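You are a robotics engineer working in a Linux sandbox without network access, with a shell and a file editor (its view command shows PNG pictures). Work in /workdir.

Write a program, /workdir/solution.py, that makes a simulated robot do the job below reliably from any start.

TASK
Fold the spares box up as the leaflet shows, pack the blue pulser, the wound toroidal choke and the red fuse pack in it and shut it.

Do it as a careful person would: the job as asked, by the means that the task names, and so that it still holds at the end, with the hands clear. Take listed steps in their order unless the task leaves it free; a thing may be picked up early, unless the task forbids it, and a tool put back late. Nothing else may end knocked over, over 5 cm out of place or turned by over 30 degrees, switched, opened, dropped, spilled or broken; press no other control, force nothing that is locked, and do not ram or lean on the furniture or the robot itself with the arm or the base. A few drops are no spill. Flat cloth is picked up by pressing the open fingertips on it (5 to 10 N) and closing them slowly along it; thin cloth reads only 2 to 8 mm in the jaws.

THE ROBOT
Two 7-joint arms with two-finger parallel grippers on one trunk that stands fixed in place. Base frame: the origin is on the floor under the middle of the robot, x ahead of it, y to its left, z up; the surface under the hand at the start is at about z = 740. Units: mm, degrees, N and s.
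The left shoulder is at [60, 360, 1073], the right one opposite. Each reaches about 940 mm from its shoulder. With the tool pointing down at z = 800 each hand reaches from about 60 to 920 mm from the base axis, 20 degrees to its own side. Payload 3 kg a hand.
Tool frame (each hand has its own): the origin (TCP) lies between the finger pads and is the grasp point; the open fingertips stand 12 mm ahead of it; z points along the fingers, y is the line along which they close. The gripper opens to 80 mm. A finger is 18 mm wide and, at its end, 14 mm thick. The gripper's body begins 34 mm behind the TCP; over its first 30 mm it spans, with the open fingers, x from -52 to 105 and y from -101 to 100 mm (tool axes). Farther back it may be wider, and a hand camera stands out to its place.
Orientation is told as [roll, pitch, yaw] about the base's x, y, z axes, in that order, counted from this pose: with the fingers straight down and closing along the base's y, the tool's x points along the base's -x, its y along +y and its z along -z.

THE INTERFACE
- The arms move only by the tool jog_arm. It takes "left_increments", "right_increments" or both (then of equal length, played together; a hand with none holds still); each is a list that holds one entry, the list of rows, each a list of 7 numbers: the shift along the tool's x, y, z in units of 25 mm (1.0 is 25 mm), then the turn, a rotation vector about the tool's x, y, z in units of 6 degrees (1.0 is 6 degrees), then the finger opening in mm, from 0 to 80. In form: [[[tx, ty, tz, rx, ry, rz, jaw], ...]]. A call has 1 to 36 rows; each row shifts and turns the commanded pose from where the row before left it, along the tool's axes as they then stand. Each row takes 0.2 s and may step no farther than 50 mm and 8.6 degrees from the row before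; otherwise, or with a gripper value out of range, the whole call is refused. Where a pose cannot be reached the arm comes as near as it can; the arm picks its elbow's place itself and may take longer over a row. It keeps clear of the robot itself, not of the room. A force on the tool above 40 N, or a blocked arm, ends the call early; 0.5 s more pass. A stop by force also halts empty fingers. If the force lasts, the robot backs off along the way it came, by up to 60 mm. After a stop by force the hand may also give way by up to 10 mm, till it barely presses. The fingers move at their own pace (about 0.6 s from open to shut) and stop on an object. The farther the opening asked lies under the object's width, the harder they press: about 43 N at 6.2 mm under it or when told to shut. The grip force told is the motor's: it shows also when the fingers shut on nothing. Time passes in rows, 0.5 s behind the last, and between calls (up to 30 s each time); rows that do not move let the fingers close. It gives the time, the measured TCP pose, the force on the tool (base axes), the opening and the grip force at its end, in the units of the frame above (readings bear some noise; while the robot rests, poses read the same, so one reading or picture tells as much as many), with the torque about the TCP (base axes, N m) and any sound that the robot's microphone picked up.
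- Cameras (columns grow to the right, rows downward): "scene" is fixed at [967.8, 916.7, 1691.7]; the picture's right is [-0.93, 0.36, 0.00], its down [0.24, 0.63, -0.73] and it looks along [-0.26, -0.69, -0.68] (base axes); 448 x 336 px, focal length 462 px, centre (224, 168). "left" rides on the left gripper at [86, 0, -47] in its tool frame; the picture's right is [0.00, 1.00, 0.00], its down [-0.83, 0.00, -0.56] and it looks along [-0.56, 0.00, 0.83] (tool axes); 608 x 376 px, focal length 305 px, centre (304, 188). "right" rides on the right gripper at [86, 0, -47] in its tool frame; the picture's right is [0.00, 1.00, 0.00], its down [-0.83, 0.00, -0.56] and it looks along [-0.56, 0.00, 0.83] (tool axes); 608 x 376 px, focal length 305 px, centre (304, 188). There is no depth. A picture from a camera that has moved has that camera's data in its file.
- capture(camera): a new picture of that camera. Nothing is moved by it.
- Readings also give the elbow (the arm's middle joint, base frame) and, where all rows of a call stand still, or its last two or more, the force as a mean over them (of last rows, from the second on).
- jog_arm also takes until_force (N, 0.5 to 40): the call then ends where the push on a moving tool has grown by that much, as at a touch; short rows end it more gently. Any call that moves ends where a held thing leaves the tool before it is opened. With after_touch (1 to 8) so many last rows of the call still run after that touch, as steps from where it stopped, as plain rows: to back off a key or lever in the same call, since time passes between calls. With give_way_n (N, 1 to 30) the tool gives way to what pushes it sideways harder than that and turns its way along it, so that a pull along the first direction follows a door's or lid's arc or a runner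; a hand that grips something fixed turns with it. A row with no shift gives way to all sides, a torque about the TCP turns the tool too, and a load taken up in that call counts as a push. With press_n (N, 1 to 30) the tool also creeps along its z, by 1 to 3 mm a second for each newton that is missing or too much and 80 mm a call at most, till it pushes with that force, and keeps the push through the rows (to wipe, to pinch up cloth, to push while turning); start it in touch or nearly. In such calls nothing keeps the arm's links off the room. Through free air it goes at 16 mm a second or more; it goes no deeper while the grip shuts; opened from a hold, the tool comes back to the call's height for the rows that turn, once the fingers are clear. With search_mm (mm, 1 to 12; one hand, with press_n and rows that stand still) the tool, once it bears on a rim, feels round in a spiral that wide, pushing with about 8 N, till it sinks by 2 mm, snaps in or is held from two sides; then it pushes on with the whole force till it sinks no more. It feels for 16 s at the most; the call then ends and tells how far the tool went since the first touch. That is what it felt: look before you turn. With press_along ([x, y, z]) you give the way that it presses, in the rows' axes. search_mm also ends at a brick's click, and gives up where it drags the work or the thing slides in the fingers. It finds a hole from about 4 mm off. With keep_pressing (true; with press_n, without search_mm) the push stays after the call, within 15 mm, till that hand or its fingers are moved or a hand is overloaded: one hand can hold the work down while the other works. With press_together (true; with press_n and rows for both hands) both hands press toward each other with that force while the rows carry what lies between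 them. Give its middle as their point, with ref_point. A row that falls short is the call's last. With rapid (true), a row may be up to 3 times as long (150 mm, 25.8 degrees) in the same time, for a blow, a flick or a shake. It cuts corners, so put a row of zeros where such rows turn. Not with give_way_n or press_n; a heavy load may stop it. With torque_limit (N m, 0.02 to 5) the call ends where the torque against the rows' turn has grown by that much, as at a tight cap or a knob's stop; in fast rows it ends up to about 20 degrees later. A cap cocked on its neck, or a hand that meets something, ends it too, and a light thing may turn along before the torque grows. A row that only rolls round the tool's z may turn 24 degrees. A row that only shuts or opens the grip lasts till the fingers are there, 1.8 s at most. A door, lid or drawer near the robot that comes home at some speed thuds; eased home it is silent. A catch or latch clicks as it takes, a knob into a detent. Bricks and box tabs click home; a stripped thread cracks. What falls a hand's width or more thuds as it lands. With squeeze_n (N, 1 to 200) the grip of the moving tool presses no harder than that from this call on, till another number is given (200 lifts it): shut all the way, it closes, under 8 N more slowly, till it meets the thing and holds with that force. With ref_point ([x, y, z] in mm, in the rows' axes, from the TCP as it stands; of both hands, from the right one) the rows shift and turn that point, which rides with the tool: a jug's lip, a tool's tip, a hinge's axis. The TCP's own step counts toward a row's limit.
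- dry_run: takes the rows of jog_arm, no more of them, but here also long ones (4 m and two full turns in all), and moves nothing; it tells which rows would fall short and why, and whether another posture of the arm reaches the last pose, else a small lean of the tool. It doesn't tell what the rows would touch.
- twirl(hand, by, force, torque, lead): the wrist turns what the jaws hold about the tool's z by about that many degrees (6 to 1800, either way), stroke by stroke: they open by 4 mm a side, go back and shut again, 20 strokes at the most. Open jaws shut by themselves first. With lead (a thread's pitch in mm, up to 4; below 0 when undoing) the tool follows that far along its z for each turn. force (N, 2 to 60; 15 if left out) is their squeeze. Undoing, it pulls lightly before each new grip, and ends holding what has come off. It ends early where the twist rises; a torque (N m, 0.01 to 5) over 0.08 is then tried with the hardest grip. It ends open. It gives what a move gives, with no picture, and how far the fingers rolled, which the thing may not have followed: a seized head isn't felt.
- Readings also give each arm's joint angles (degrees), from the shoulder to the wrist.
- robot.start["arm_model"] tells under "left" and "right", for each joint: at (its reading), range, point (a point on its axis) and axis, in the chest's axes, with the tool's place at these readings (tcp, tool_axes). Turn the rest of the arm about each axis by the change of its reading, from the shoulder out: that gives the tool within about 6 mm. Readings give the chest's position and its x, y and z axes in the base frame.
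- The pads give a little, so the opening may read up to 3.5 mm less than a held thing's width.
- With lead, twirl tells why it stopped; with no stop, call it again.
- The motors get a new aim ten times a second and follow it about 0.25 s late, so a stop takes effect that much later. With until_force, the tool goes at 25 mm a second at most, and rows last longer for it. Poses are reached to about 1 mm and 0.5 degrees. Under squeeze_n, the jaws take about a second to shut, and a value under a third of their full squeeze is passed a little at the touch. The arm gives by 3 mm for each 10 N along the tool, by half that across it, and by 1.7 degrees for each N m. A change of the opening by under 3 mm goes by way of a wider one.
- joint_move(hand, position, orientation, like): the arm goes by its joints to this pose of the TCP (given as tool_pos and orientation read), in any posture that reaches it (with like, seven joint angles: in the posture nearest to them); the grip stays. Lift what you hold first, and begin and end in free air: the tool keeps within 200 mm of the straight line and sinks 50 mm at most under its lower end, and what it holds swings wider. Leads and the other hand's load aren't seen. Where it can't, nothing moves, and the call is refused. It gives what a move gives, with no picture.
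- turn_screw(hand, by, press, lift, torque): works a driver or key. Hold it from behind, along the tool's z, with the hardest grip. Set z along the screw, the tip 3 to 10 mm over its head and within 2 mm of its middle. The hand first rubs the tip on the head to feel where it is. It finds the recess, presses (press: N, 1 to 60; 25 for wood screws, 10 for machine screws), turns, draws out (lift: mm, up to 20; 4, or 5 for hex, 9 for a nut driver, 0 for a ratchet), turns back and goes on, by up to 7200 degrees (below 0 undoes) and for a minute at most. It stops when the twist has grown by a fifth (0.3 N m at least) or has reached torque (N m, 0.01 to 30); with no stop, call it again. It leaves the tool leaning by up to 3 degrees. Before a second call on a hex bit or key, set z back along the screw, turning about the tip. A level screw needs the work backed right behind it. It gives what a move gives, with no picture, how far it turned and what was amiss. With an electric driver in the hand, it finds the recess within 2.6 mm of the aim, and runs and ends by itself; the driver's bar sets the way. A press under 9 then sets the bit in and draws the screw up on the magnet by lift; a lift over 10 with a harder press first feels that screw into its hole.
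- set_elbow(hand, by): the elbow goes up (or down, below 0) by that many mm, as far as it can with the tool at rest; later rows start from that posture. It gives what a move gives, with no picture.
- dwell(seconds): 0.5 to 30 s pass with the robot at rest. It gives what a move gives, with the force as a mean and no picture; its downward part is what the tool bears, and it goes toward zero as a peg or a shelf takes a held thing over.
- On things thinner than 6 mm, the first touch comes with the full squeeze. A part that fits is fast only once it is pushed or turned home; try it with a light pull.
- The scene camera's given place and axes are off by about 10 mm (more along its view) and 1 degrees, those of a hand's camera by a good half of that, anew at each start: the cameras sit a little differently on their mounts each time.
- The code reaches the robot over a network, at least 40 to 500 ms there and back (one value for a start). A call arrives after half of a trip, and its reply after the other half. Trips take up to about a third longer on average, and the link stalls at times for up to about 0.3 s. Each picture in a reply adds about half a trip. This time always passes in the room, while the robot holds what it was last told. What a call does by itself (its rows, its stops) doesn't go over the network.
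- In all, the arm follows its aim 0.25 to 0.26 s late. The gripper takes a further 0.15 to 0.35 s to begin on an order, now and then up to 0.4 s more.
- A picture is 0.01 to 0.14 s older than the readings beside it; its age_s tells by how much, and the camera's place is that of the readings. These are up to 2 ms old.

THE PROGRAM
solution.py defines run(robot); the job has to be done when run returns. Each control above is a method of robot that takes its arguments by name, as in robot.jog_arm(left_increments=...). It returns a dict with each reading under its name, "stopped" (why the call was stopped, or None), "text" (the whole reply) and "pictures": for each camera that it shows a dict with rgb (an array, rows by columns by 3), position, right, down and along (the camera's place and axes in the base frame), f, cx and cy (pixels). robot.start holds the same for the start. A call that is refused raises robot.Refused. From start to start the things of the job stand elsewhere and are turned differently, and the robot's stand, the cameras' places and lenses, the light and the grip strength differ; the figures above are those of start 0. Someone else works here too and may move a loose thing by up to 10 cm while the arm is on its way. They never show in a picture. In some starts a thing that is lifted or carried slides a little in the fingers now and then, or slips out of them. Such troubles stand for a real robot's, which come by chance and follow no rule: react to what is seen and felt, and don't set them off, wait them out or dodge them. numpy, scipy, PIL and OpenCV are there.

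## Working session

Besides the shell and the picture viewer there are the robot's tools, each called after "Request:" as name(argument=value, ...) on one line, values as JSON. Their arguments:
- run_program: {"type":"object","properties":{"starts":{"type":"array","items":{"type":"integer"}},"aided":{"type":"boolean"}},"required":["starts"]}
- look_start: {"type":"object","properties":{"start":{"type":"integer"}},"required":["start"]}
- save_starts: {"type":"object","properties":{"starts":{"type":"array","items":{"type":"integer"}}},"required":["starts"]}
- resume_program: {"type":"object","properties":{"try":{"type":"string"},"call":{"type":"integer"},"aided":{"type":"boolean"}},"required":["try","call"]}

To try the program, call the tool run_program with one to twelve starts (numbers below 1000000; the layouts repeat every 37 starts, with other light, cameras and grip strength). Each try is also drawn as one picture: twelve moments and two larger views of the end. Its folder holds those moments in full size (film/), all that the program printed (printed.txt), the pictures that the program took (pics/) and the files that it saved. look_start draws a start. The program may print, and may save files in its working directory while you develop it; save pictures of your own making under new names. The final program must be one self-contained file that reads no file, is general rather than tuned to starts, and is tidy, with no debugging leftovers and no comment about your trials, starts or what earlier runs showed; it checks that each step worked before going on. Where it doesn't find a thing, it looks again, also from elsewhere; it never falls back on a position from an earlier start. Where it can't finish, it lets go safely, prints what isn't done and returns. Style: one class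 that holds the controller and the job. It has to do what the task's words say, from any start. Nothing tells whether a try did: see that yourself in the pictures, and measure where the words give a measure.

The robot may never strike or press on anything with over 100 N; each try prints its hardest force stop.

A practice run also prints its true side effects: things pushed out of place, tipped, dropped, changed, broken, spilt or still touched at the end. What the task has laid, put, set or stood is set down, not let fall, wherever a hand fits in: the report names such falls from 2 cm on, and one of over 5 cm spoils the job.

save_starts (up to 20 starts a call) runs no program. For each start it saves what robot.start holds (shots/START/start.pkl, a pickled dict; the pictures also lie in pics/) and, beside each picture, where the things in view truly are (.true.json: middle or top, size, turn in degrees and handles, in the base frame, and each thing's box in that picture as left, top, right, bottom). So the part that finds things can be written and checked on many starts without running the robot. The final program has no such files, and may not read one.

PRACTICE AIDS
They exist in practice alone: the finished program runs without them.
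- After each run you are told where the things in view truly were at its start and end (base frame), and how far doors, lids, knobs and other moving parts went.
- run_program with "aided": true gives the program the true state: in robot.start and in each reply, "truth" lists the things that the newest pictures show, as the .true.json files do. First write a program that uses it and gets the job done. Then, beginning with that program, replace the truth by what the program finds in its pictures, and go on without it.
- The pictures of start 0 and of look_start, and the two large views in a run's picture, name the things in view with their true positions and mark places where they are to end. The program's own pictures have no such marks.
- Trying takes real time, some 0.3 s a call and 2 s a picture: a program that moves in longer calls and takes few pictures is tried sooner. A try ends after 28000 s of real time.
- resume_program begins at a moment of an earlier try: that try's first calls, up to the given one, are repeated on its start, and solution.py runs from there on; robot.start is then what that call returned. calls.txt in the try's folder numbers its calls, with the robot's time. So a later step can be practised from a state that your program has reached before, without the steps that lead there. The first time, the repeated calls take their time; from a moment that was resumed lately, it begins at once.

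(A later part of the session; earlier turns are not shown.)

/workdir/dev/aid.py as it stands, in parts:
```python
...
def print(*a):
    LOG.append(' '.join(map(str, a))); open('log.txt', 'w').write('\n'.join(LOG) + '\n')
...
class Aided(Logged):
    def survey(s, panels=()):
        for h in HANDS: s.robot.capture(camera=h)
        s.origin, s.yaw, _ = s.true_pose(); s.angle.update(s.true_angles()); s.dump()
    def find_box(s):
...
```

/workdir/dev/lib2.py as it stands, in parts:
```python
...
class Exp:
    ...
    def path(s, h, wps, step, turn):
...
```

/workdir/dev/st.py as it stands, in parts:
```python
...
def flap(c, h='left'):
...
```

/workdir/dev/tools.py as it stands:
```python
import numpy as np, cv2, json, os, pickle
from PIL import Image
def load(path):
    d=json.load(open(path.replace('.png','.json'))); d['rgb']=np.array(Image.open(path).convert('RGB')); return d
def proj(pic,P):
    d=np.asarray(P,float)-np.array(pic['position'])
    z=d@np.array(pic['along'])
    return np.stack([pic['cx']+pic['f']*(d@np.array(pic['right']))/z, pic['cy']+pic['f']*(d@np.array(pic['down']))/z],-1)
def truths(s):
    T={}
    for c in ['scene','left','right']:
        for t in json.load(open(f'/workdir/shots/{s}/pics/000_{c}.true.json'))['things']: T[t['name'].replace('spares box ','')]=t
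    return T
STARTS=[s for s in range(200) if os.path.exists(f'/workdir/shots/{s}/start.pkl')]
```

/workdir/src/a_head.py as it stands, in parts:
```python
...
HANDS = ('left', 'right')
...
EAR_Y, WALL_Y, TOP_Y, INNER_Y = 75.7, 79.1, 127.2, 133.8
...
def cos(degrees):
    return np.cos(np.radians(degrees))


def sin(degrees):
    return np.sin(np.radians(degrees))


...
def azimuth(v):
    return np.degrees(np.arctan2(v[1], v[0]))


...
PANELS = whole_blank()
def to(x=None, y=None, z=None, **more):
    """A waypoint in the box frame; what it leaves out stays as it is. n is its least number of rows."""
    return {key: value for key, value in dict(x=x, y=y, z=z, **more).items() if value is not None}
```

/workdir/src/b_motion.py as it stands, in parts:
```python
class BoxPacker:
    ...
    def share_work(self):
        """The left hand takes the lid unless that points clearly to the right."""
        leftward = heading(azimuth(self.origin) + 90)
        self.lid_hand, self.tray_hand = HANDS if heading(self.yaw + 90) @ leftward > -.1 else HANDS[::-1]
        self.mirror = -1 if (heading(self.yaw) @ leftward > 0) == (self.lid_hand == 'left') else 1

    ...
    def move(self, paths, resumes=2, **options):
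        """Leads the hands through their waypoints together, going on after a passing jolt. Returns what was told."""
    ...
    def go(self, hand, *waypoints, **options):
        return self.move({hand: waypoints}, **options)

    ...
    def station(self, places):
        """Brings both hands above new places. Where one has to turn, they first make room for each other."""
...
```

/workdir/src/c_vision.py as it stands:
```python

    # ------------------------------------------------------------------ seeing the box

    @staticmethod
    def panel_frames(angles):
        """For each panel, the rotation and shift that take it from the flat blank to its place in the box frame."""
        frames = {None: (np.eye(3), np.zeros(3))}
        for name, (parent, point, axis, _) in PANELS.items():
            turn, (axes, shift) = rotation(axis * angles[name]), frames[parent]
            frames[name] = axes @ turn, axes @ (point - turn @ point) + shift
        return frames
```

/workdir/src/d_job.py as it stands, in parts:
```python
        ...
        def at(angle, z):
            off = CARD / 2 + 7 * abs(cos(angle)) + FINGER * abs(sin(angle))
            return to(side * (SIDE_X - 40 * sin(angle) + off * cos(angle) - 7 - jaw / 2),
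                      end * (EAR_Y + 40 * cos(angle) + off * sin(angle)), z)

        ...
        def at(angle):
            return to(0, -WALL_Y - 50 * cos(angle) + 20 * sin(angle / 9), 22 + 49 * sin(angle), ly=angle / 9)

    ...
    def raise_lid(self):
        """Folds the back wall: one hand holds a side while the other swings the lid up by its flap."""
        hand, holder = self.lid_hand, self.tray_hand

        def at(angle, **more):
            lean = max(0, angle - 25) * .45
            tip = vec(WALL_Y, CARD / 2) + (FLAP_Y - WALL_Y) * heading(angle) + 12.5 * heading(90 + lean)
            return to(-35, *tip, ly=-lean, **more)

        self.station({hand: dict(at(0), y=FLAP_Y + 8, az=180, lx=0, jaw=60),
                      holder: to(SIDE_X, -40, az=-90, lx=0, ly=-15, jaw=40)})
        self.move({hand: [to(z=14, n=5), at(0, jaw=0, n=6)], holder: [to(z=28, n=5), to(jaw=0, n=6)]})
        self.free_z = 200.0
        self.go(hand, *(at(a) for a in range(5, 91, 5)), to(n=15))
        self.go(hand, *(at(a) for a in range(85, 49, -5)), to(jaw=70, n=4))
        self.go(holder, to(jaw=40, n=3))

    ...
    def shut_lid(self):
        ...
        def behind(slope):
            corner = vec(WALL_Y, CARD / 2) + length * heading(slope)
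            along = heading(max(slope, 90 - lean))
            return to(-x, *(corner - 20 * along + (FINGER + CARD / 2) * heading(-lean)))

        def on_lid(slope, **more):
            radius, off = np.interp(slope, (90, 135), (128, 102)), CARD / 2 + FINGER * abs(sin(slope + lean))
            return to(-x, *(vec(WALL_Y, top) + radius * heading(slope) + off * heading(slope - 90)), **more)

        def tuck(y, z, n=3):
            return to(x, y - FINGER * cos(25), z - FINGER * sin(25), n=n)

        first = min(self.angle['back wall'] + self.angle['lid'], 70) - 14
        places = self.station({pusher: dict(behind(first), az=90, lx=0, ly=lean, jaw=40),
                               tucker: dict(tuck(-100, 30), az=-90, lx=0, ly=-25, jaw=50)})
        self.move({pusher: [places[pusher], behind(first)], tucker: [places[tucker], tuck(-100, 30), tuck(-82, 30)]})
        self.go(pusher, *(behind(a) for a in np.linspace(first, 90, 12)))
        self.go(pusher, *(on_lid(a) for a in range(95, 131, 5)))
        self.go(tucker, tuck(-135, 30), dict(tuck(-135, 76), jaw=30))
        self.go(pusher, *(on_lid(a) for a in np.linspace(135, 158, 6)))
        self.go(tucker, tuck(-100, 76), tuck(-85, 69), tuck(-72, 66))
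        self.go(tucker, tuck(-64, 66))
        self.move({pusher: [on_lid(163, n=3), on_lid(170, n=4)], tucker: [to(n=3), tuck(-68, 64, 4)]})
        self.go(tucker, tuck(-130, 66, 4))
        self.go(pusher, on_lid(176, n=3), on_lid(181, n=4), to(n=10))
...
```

```bash
cd /workdir && python3 - <<'E'
s=open('src/b_motion.py').read()
s=s.replace('''"""The left hand takes the lid unless that points clearly to the right."""''','''"""The lid goes to the hand on the side that it points to."""''').replace("@ leftward > -.1 else","@ leftward > 0 else")
open('src/b_motion.py','w').write(s)
s=open('src/d_job.py').read()
s=s.replace("self.go(hand, *(at(a) for a in range(5, 91, 5)), to(n=15))","self.go(hand, *(at(a) for a in range(6, 97, 5)), to(n=17))")
s=s.replace("range(85, 49, -5)), to(jaw=70, n=4))","range(88, 39, -6)), to(jaw=70, n=4), to(z=self.free_z, n=3))")
s=s.replace('''        first = min(self.angle['back wall'] + self.angle['lid'], 70) - 14
        places = self.station({pusher: dict(behind(first), az=90, lx=0, ly=lean, jaw=40),
                               tucker: dict(tuck(-100, 30), az=-90, lx=0, ly=-25, jaw=50)})
        self.move({pusher: [places[pusher], behind(first)], tucker: [places[tucker], tuck(-100, 30), tuck(-82, 30)]})
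''','''        flap = self.corners('flap')
        first = np.clip(azimuth(flap[0, 1:] - (WALL_Y, 0)) - 3, 12, 70)
        self.station({pusher: to(-x, flap[:, 1].max() + 19, az=90, lx=0, ly=lean, jaw=40),
                      tucker: dict(tuck(-100, 30), az=-90, lx=0, ly=-25, jaw=50)})
        self.move({pusher: [to(z=behind(first)['z'], n=6)], tucker: [tuck(-100, 30, 6), tuck(-82, 30)]})
''')
open('src/d_job.py','w').write(s)
s=open('src/c_vision.py').read()
s+='''    def corners(self, panel):
        axes, shift = self.panel_frames(self.angle)[panel]
        return PANELS[panel][3] @ axes.T + shift

'''
open('src/c_vision.py','w').write(s)
s=open('dev/aid.py').read()
s=s.replace("        for h in HANDS: s.robot.capture(camera=h)\n","        for h in HANDS + ('scene',) * (s.free_z > 150): s.robot.capture(camera=h)\n")
open('dev/aid.py','w').write(s)
E
dev/mk 's.survey(); s.raise_lid(); s.rise(); s.survey(); print(s.angle); s.shut_lid(); s.rise(); s.survey(); s.robot.dwell(seconds=20); s.survey(); print(s.true_angles())' Aided 062 144
```

```text
(no output)
```

Request:
resume_program(try="062_start6", call=144, aided=true)

```text
start 6: the program ran to its end; ended at 367 s after 11 calls; force stops 0; side effects: none; picture: runs/064_start6/film.png
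truly, at the start (base frame, mm): spares box middle [543.0, 48.0, 741.0], turned -58.0 degrees; blue pulser middle [872.0, 63.0, 750.0], turned 59.0 degrees; spares box inside top [545.0, 49.0, 743.0], turned -58.0 degrees; wound toroidal choke middle [612.0, -147.0, 750.0], turned -180.0 degrees; red fuse pack middle [770.0, -56.0, 750.0], turned -134.0 degrees; spares box right front ear middle [509.0, -97.0, 741.0], turned to -0.0 degrees (shut 90.0, open 0.0); spares box left side middle [488.0, 138.0, 741.0], turned to 0.0 degrees (shut 90.0, open 0.0); spares box left back ear middle [575.0, 192.0, 741.0], turned to 0.0 degrees (shut 90.0, open 0.0); spares box right side middle [599.0, -42.0, 741.0], turned to 0.0 degrees (shut 90.0, open 0.0); spares box wall top middle [432.0, -21.0, 741.0], turned to -0.0 degrees (shut 90.0, open 0.0); spares box inner wall middle [409.0, -35.0, 741.0], turned to 0.0 degrees (shut 90.0, open 0.0); spares box front wall middle [455.0, -6.0, 741.0], turned to -0.0 degrees (shut 90.0, open 0.0); spares box left front ear middle [399.0, 83.0, 741.0], turned to -0.0 degrees (shut 90.0, open 0.0); spares box left lid wing middle [667.0, 236.0, 741.0], turned to 0.0 degrees (shut 90.0, open 0.0); spares box back wall middle [631.0, 102.0, 741.0], turned to -0.0 degrees (shut 90.0, open 0.0); spares box right back ear middle [686.0, 12.0, 741.0], turned to 0.0 degrees (shut 90.0, open 0.0)
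truly, at the end (base frame, mm): spares box middle [512.0, 20.0, 741.0], turned -58.0 degrees; blue pulser middle [872.0, 63.0, 750.0], turned 59.0 degrees; spares box inside top [514.0, 21.0, 743.0], turned -58.0 degrees; wound toroidal choke middle [612.0, -147.0, 750.0], turned -180.0 degrees; red fuse pack middle [770.0, -56.0, 750.0], turned -134.0 degrees; spares box lid flap middle [707.0, 142.0, 884.0], turned to 57.3 degrees (shut 90.0, open 0.0); spares box left lid wing middle [612.0, 171.0, 834.0], turned to 95.2 degrees (shut 90.0, open 0.0); spares box lid middle [660.0, 112.0, 818.0], turned to 0.2 degrees (shut 90.0, open 0.0); spares box right lid wing middle [693.0, 43.0, 834.0], turned to 91.6 degrees (shut 90.0, open 0.0); spares box wall top middle [448.0, -21.0, 790.0], turned to 77.7 degrees (shut 90.0, open 0.0); spares box right side middle [556.0, -49.0, 766.0], turned to 89.7 degrees (shut 90.0, open 0.0); spares box inner wall middle [451.0, -19.0, 767.0], turned to 101.2 degrees (shut 90.0, open 0.0); spares box right back ear middle [607.0, 15.0, 766.0], turned to 85.7 degrees (shut 90.0, open 0.0); spares box back wall middle [595.0, 72.0, 757.0], turned to 38.7 degrees (shut 90.0, open 0.0); spares box left back ear middle [549.0, 108.0, 766.0], turned to 85.0 degrees (shut 90.0, open 0.0); spares box left side middle [469.0, 89.0, 766.0], turned to 88.7 degrees (shut 90.0, open 0.0)
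truly, parts that move: spares box right front ear turns from 90 (shut) to 0 (open) degrees: -0 at the start, -0 to -0 on the way, -0 at the end; spares box left side turns from 90 (shut) to 0 (open) degrees: 0 at the start, 0 to 88.8 on the way, 88.7 at the end; spares box left back ear turns from 90 (shut) to 0 (open) degrees: 0 at the start, 0 to 89.4 on the way, 85 at the end; spares box right side turns from 90 (shut) to 0 (open) degrees: 0 at the start, 0 to 89.7 on the way, 89.7 at the end; spares box wall top turns from 90 (shut) to 0 (open) degrees: -0 at the start, -0 to 77.8 on the way, 77.7 at the end; spares box inner wall turns from 90 (shut) to 0 (open) degrees: 0 at the start, 0 to 101.2 on the way, 101.2 at the end; spares box front wall turns from 90 (shut) to 0 (open) degrees: -0 at the start, -0 to -0 on the way, -0 at the end; spares box left front ear turns from 90 (shut) to 0 (open) degrees: -0 at the start, -0 to -0 on the way, -0 at the end
```

```bash
cd /workdir && dev/L
```

```text
#147 station t347 A[-35.4 283.2 129.3] F[0 0 0] w60 B[81.8 -40.2 130.1] F[0 0 0] w40 | box=[0 0]0t0 LS=89 RS=89 LF=90 RF=90 LB=85 RB=85 FW=90 WT=78 IW=101 LW=95 RW=92 FL=66
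#148 raise_lid t350 A[-35.4 275.4 14.4] F[0 0 2] w2 B[82.2 -39.6 28.2] F[0 1 0] w3 | FL=90
#149 raise_lid t358 A[-35.7 52.7 207.3] F[1 0 1] w2 | LB=89 RB=90 BW=88 LID=10 FL=24
#150 raise_lid t362 A[-36.5 227.1 199.6] F[0 0 0] w70 | LB=85 RB=86 BW=39 LID=0 FL=57
#151 raise_lid t364 B[82.2 -39.5 28.3] F[0 0 -1] w40 | 
{'left side': 88.7, 'right side': 89.7, 'left front ear': 89.6, 'right front ear': 89.6, 'left back ear': 85.0, 'right back ear': 85.7, 'front wall': 89.5, 'wall top': 77.7, 'inner wall': 101.2, 'back wall': 38.7, 'lid': 0.2, 'left wing': 95.2, 'right wing': 91.6, 'flap': 57.3}
le); s.shut_lid(); s.rise(); s.survey(); s.robot.dwell(seconds=20); s.survey(); print(s.true_angles())
 ~~~~~~~~~~^^
 File "solution.py", line 577, in shut_lid
 flap = self.corners('flap')
 File "solution.py", line 307, in corners
 axes, shift = self.panel_frames(self.angle)[panel]
 ~~~~~~~~~~~~~~~~~^^^^^^^^^^^^
 File "solution.py", line 302, in panel_frames
 turn, (axes, shift) = rotation(axis * angles[name]), frames[parent]
 ~~~~~~^^^^^^
KeyError: 'floor'
```

```bash
cd /workdir && sed -i "s/s.robot.n = {a\[3\]}\")/s.robot.n = {a[3]}; s.angle.setdefault('floor', 0.)\")/" dev/mk && dev/mk 's.shut_lid(); s.rise(); s.survey(); s.robot.dwell(seconds=20); s.survey(); print(s.true_angles())' Aided 064 155
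```

```text
(no output)
```

Request:
resume_program(try="064_start6", call=155, aided=true)

```text
start 6: the program ran to its end; ended at 423 s after 20 calls; force stops 0; side effects: kitbox flap is still touched; picture: runs/065_start6/film.png
truly, at the start (base frame, mm): spares box middle [543.0, 48.0, 741.0], turned -58.0 degrees; blue pulser middle [872.0, 63.0, 750.0], turned 59.0 degrees; spares box inside top [545.0, 49.0, 743.0], turned -58.0 degrees; wound toroidal choke middle [612.0, -147.0, 750.0], turned -180.0 degrees; red fuse pack middle [770.0, -56.0, 750.0], turned -134.0 degrees; spares box right front ear middle [509.0, -97.0, 741.0], turned to -0.0 degrees (shut 90.0, open 0.0); spares box left side middle [488.0, 138.0, 741.0], turned to 0.0 degrees (shut 90.0, open 0.0); spares box left back ear middle [575.0, 192.0, 741.0], turned to 0.0 degrees (shut 90.0, open 0.0); spares box right side middle [599.0, -42.0, 741.0], turned to 0.0 degrees (shut 90.0, open 0.0); spares box wall top middle [432.0, -21.0, 741.0], turned to -0.0 degrees (shut 90.0, open 0.0); spares box inner wall middle [409.0, -35.0, 741.0], turned to 0.0 degrees (shut 90.0, open 0.0); spares box front wall middle [455.0, -6.0, 741.0], turned to -0.0 degrees (shut 90.0, open 0.0); spares box left front ear middle [399.0, 83.0, 741.0], turned to -0.0 degrees (shut 90.0, open 0.0); spares box left lid wing middle [667.0, 236.0, 741.0], turned to 0.0 degrees (shut 90.0, open 0.0); spares box back wall middle [631.0, 102.0, 741.0], turned to -0.0 degrees (shut 90.0, open 0.0); spares box right back ear middle [686.0, 12.0, 741.0], turned to 0.0 degrees (shut 90.0, open 0.0)
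truly, at the end (base frame, mm): spares box middle [356.0, -74.0, 741.0], turned -58.0 degrees; blue pulser middle [872.0, 63.0, 750.0], turned 59.0 degrees; wound toroidal choke middle [612.0, -147.0, 750.0], turned -180.0 degrees; red fuse pack middle [770.0, -56.0, 750.0], turned -134.0 degrees; spares box lid flap middle [492.0, 11.0, 928.0], turned to 59.2 degrees (shut 90.0, open 0.0); spares box lid middle [476.0, 1.0, 845.0], turned to 18.7 degrees (shut 90.0, open 0.0); spares box left lid wing middle [423.0, 57.0, 855.0], turned to 95.3 degrees (shut 90.0, open 0.0); spares box right lid wing middle [504.0, -72.0, 855.0], turned to 91.3 degrees (shut 90.0, open 0.0); spares box right back ear middle [451.0, -79.0, 766.0], turned to 86.5 degrees (shut 90.0, open 0.0); spares box wall top middle [292.0, -114.0, 790.0], turned to 77.5 degrees (shut 90.0, open 0.0); spares box left back ear middle [393.0, 14.0, 766.0], turned to 85.6 degrees (shut 90.0, open 0.0); spares box back wall middle [437.0, -23.0, 759.0], turned to 47.6 degrees (shut 90.0, open 0.0); spares box right side middle [399.0, -143.0, 766.0], turned to 89.7 degrees (shut 90.0, open 0.0); spares box left side middle [313.0, -4.0, 766.0], turned to 88.7 degrees (shut 90.0, open 0.0); spares box inner wall middle [295.0, -112.0, 767.0], turned to 101.4 degrees (shut 90.0, open 0.0)
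truly, parts that move: spares box right front ear turns from 90 (shut) to 0 (open) degrees: -0 at the start, -0 to -0 on the way, -0 at the end; spares box left side turns from 90 (shut) to 0 (open) degrees: 0 at the start, 0 to 88.8 on the way, 88.7 at the end; spares box left back ear turns from 90 (shut) to 0 (open) degrees: 0 at the start, 0 to 90.1 on the way, 85.6 at the end; spares box right side turns from 90 (shut) to 0 (open) degrees: 0 at the start, 0 to 89.7 on the way, 89.7 at the end; spares box wall top turns from 90 (shut) to 0 (open) degrees: -0 at the start, -0 to 77.8 on the way, 77.5 at the end; spares box inner wall turns from 90 (shut) to 0 (open) degrees: 0 at the start, 0 to 101.4 on the way, 101.4 at the end; spares box front wall turns from 90 (shut) to 0 (open) degrees: -0 at the start, -0 to -0 on the way, -0 at the end; spares box left front ear turns from 90 (shut) to 0 (open) degrees: -0 at the start, -0 to -0 on the way, -0 at the end
```

```bash
cd /workdir && dev/L
```

```text
#156 station t372 A[-8.2 250.7 199.7] F[-1 0 0] w40 B[7.3 -108.1 200.7] F[0 0 0] w50 | box=[0 0]0t0 LS=89 RS=90 LF=90 RF=90 LB=85 RB=86 FW=90 WT=78 IW=101 BW=39 LW=95 RW=92 FL=57
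#157 shut_lid t375 A[-8.4 250.9 94.3] F[0 0 -1] w40 B[7.2 -90. 25.2] F[0 -1 0] w50 | box=[1 -1]0t0
#158 shut_lid t378 A[-8.8 88.5 173.4] F[-1 1 1] w40 | box=[1 1]0t13 LB=88 RB=89 BW=75 LID=5
#159 shut_lid t380 A[-8.1 16.6 133.9] F[1 1 1] w40 | box=[1 -1]0t21 LB=90 BW=90 LID=37
#160 shut_lid t382 B[7.2 -143.8 72.2] F[1 0 -1] w30 | box=[-1 -95]0t0 LB=88 BW=69 LID=20
#161 shut_lid t384 A[-8.4 -15.2 88.7] F[-1 -1 0] w40 | box=[-2 -144]0t0 BW=66 LID=24 FL=59
#162 shut_lid t387 B[7.2 -80.9 62.2] F[1 -2 0] w30 | box=[-3 -152]0t0 BW=62
#163 shut_lid t388 B[7.1 -72.8 62.1] F[0 -4 -1] w30 | box=[-3 -130]0t1 BW=66 LID=28
#164 shut_lid t390 A[-8.7 -18.6 72.5] F[1 5 2] w40 B[7.2 -76.8 60.2] F[0 -4 -3] w30 | box=[-3 -131]0t0 BW=68
#165 shut_lid t392 B[8.4 -139. 63.5] F[0 0 1] w30 | box=[-3 -169]0t0 BW=59 LID=22
#166 shut_lid t396 A[-7.7 -23.1 53.1] F[0 0 -1] w40 | box=[-3 -175]0t0 RB=87 BW=57
#167 shut_lid t397 A[-7.4 -23.3 75.6] F[0 1 0] w40 | box=[-3 -176]0t1
#168 rise t400 A[-8.2 -22.5 200.2] F[1 0 0] w40 B[7.7 -138.2 200.6] F[0 0 -1] w30 | box=[-3 -182]0t0 LB=86 BW=48 LID=19
{'left side': 88.7, 'right side': 89.7, 'left front ear': 89.6, 'right front ear': 89.6, 'left back ear': 85.6, 'right back ear': 86.5, 'front wall': 89.5, 'wall top': 77.5, 'inner wall': 101.4, 'back wall': 47.6, 'lid': 18.7, 'left wing': 95.3, 'right wing': 91.3, 'flap': 59.2}
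```

```bash
cd /workdir && python3 - <<'E'
import sys; sys.path.insert(0,'dev')
from tools import *
for s in [s for s in STARTS if s<37 or s==44]:
    T=truths(s); o=[]
    for k in('blue pulser','wound toroidal choke','red fuse pack'):
        c=np.array(T[k]['centre'][:2]); d=[int(np.linalg.norm(c-[60,y])) for y in(360,-360)]
        o.append(f"{k[0]}{d}"+('*' if min(d)>780 else '') +(f"{c} y{T[k]['yaw']:.0f}" if min(d)>830 else ''))
    print(s,*o)
E
python3 - <<'E'
import numpy as np
for lean in (0,10,20,30,40,45,50,60):
    up=np.array([-np.sin(np.radians(lean)),np.cos(np.radians(lean))])
    for z in (4,70):
        d=700
        while True:
            g=np.array([-d,333-z])-222*up
            if np.hypot(g@up,abs(g[0]*up[1]-g[1]*up[0])-88)>712: break
            d+=1
        print(lean,z,d,end=' | ')
E
```

```text
0 b[832, 920]*[853. 108.] y-40 w[833, 554] r[784, 682]
1 b[895, 733] w[713, 405] r[808, 603]
2 b[839, 1089]*[899. 335.] y22 w[651, 584] r[640, 664]
3 b[867, 935]*[883.  85.] y-49 w[802, 798]* r[708, 485]
4 b[744, 522] w[811, 614] r[661, 332]
5 b[915, 823]* w[811, 690] r[720, 404]
6 b[864, 915]*[872.  63.] y59 w[749, 591] r[822, 772]
8 b[882, 1008]*[921. 165.] y-28 w[825, 754] r[789, 620]
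9 b[874, 1024]*[919. 198.] y-107 w[769, 722] r[757, 545]
10 b[898, 773] w[989, 773] r[738, 558]
11 b[831, 986]*[875. 195.] y27 w[784, 583] r[817, 837]*
12 b[811, 871]* w[777, 565] r[734, 645]
13 b[986, 827]* w[756, 537] r[566, 343]
14 b[957, 817]* w[785, 628] r[704, 442]
15 b[988, 774] w[818, 568] r[729, 427]
16 b[1077, 827]* w[833, 666] r[800, 511]
17 b[875, 1089]*[933. 292.] y-18 w[760, 801] r[791, 564]
18 b[754, 804] w[706, 682] r[875, 723]
19 b[1064, 850]*[ 907. -284.] y-36 w[949, 688] r[683, 283]
20 b[934, 781]* w[788, 542] r[695, 403]
21 b[838, 657] w[736, 546] r[712, 453]
22 b[985, 781]* w[731, 550] r[600, 287]
23 b[783, 560] w[889, 827]* r[759, 466]
24 b[804, 835]* w[875, 722] r[803, 743]
25 b[904, 726] w[830, 640] r[672, 217]
26 b[944, 726] w[725, 536] r[638, 360]
27 b[925, 810]* w[782, 565] r[683, 458]
28 b[919, 831]*[ 852. -108.] y-98 w[520, 370] r[587, 323]
29 b[849, 874]*[843.  30.] y-132 w[814, 782]* r[635, 463]
30 b[840, 927]*[861. 107.] y12 w[768, 660] r[767, 524]
31 b[905, 804]* w[750, 585] r[687, 432]
32 b[795, 669] w[773, 875] r[792, 506]
33 b[930, 801]* w[750, 590] r[719, 490]
34 b[778, 741] w[817, 833]* r[742, 501]
35 b[952, 749] w[668, 351] r[755, 445]
36 b[882, 901]*[876.  23.] y69 w[797, 731] r[738, 607]
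44 b[971, 853]*[ 887. -150.] y63 w[784, 560] r[672, 342]
0 4 792 | 0 70 799 | 10 4 827 | 10 70 835 | 20 4 855 | 20 70 866 | 30 4 876 | 30 70 890 | 40 4 889 | 40 70 907 | 45 4 892 | 45 70 912 | 50 4 892 | 50 70 914 | 60 4 885 | 60 70 911 | 
```

```bash
cd /workdir && python3 - <<'E'
import sys; sys.path.insert(0,'dev')
from tools import *
def R(a): a=np.radians(a); return np.array([[np.cos(a),-np.sin(a),0],[np.sin(a),np.cos(a),0],[0,0,1]])
out=[]
for s,c in ((4,'right'),(5,'right'),(3,'right'),(4,'scene')):
    b=truths(s)['leaflet']; C=np.array([*b['centre'][:2],740]); M=R(b['yaw'])
    X,V=np.meshgrid(np.arange(-240,240,.6),np.arange(310,-30,-.6)/282)
    G=np.stack([X,-96.5*(1-V),265*V],-1)@M.T+C
    p=load(f'shots/{s}/pics/000_{c}.png'); uv=proj(p,G).astype(np.float32)
    im=cv2.remap(p['rgb'],uv[...,0],uv[...,1],cv2.INTER_CUBIC); cv2.rectangle(im,(50,47),(750,517),(255,0,255),1); out.append(im)
Image.fromarray(np.vstack([np.hstack(out[:2]),np.hstack(out[2:])])).save('pics/a.png')
E
```

```text
(no output)
```

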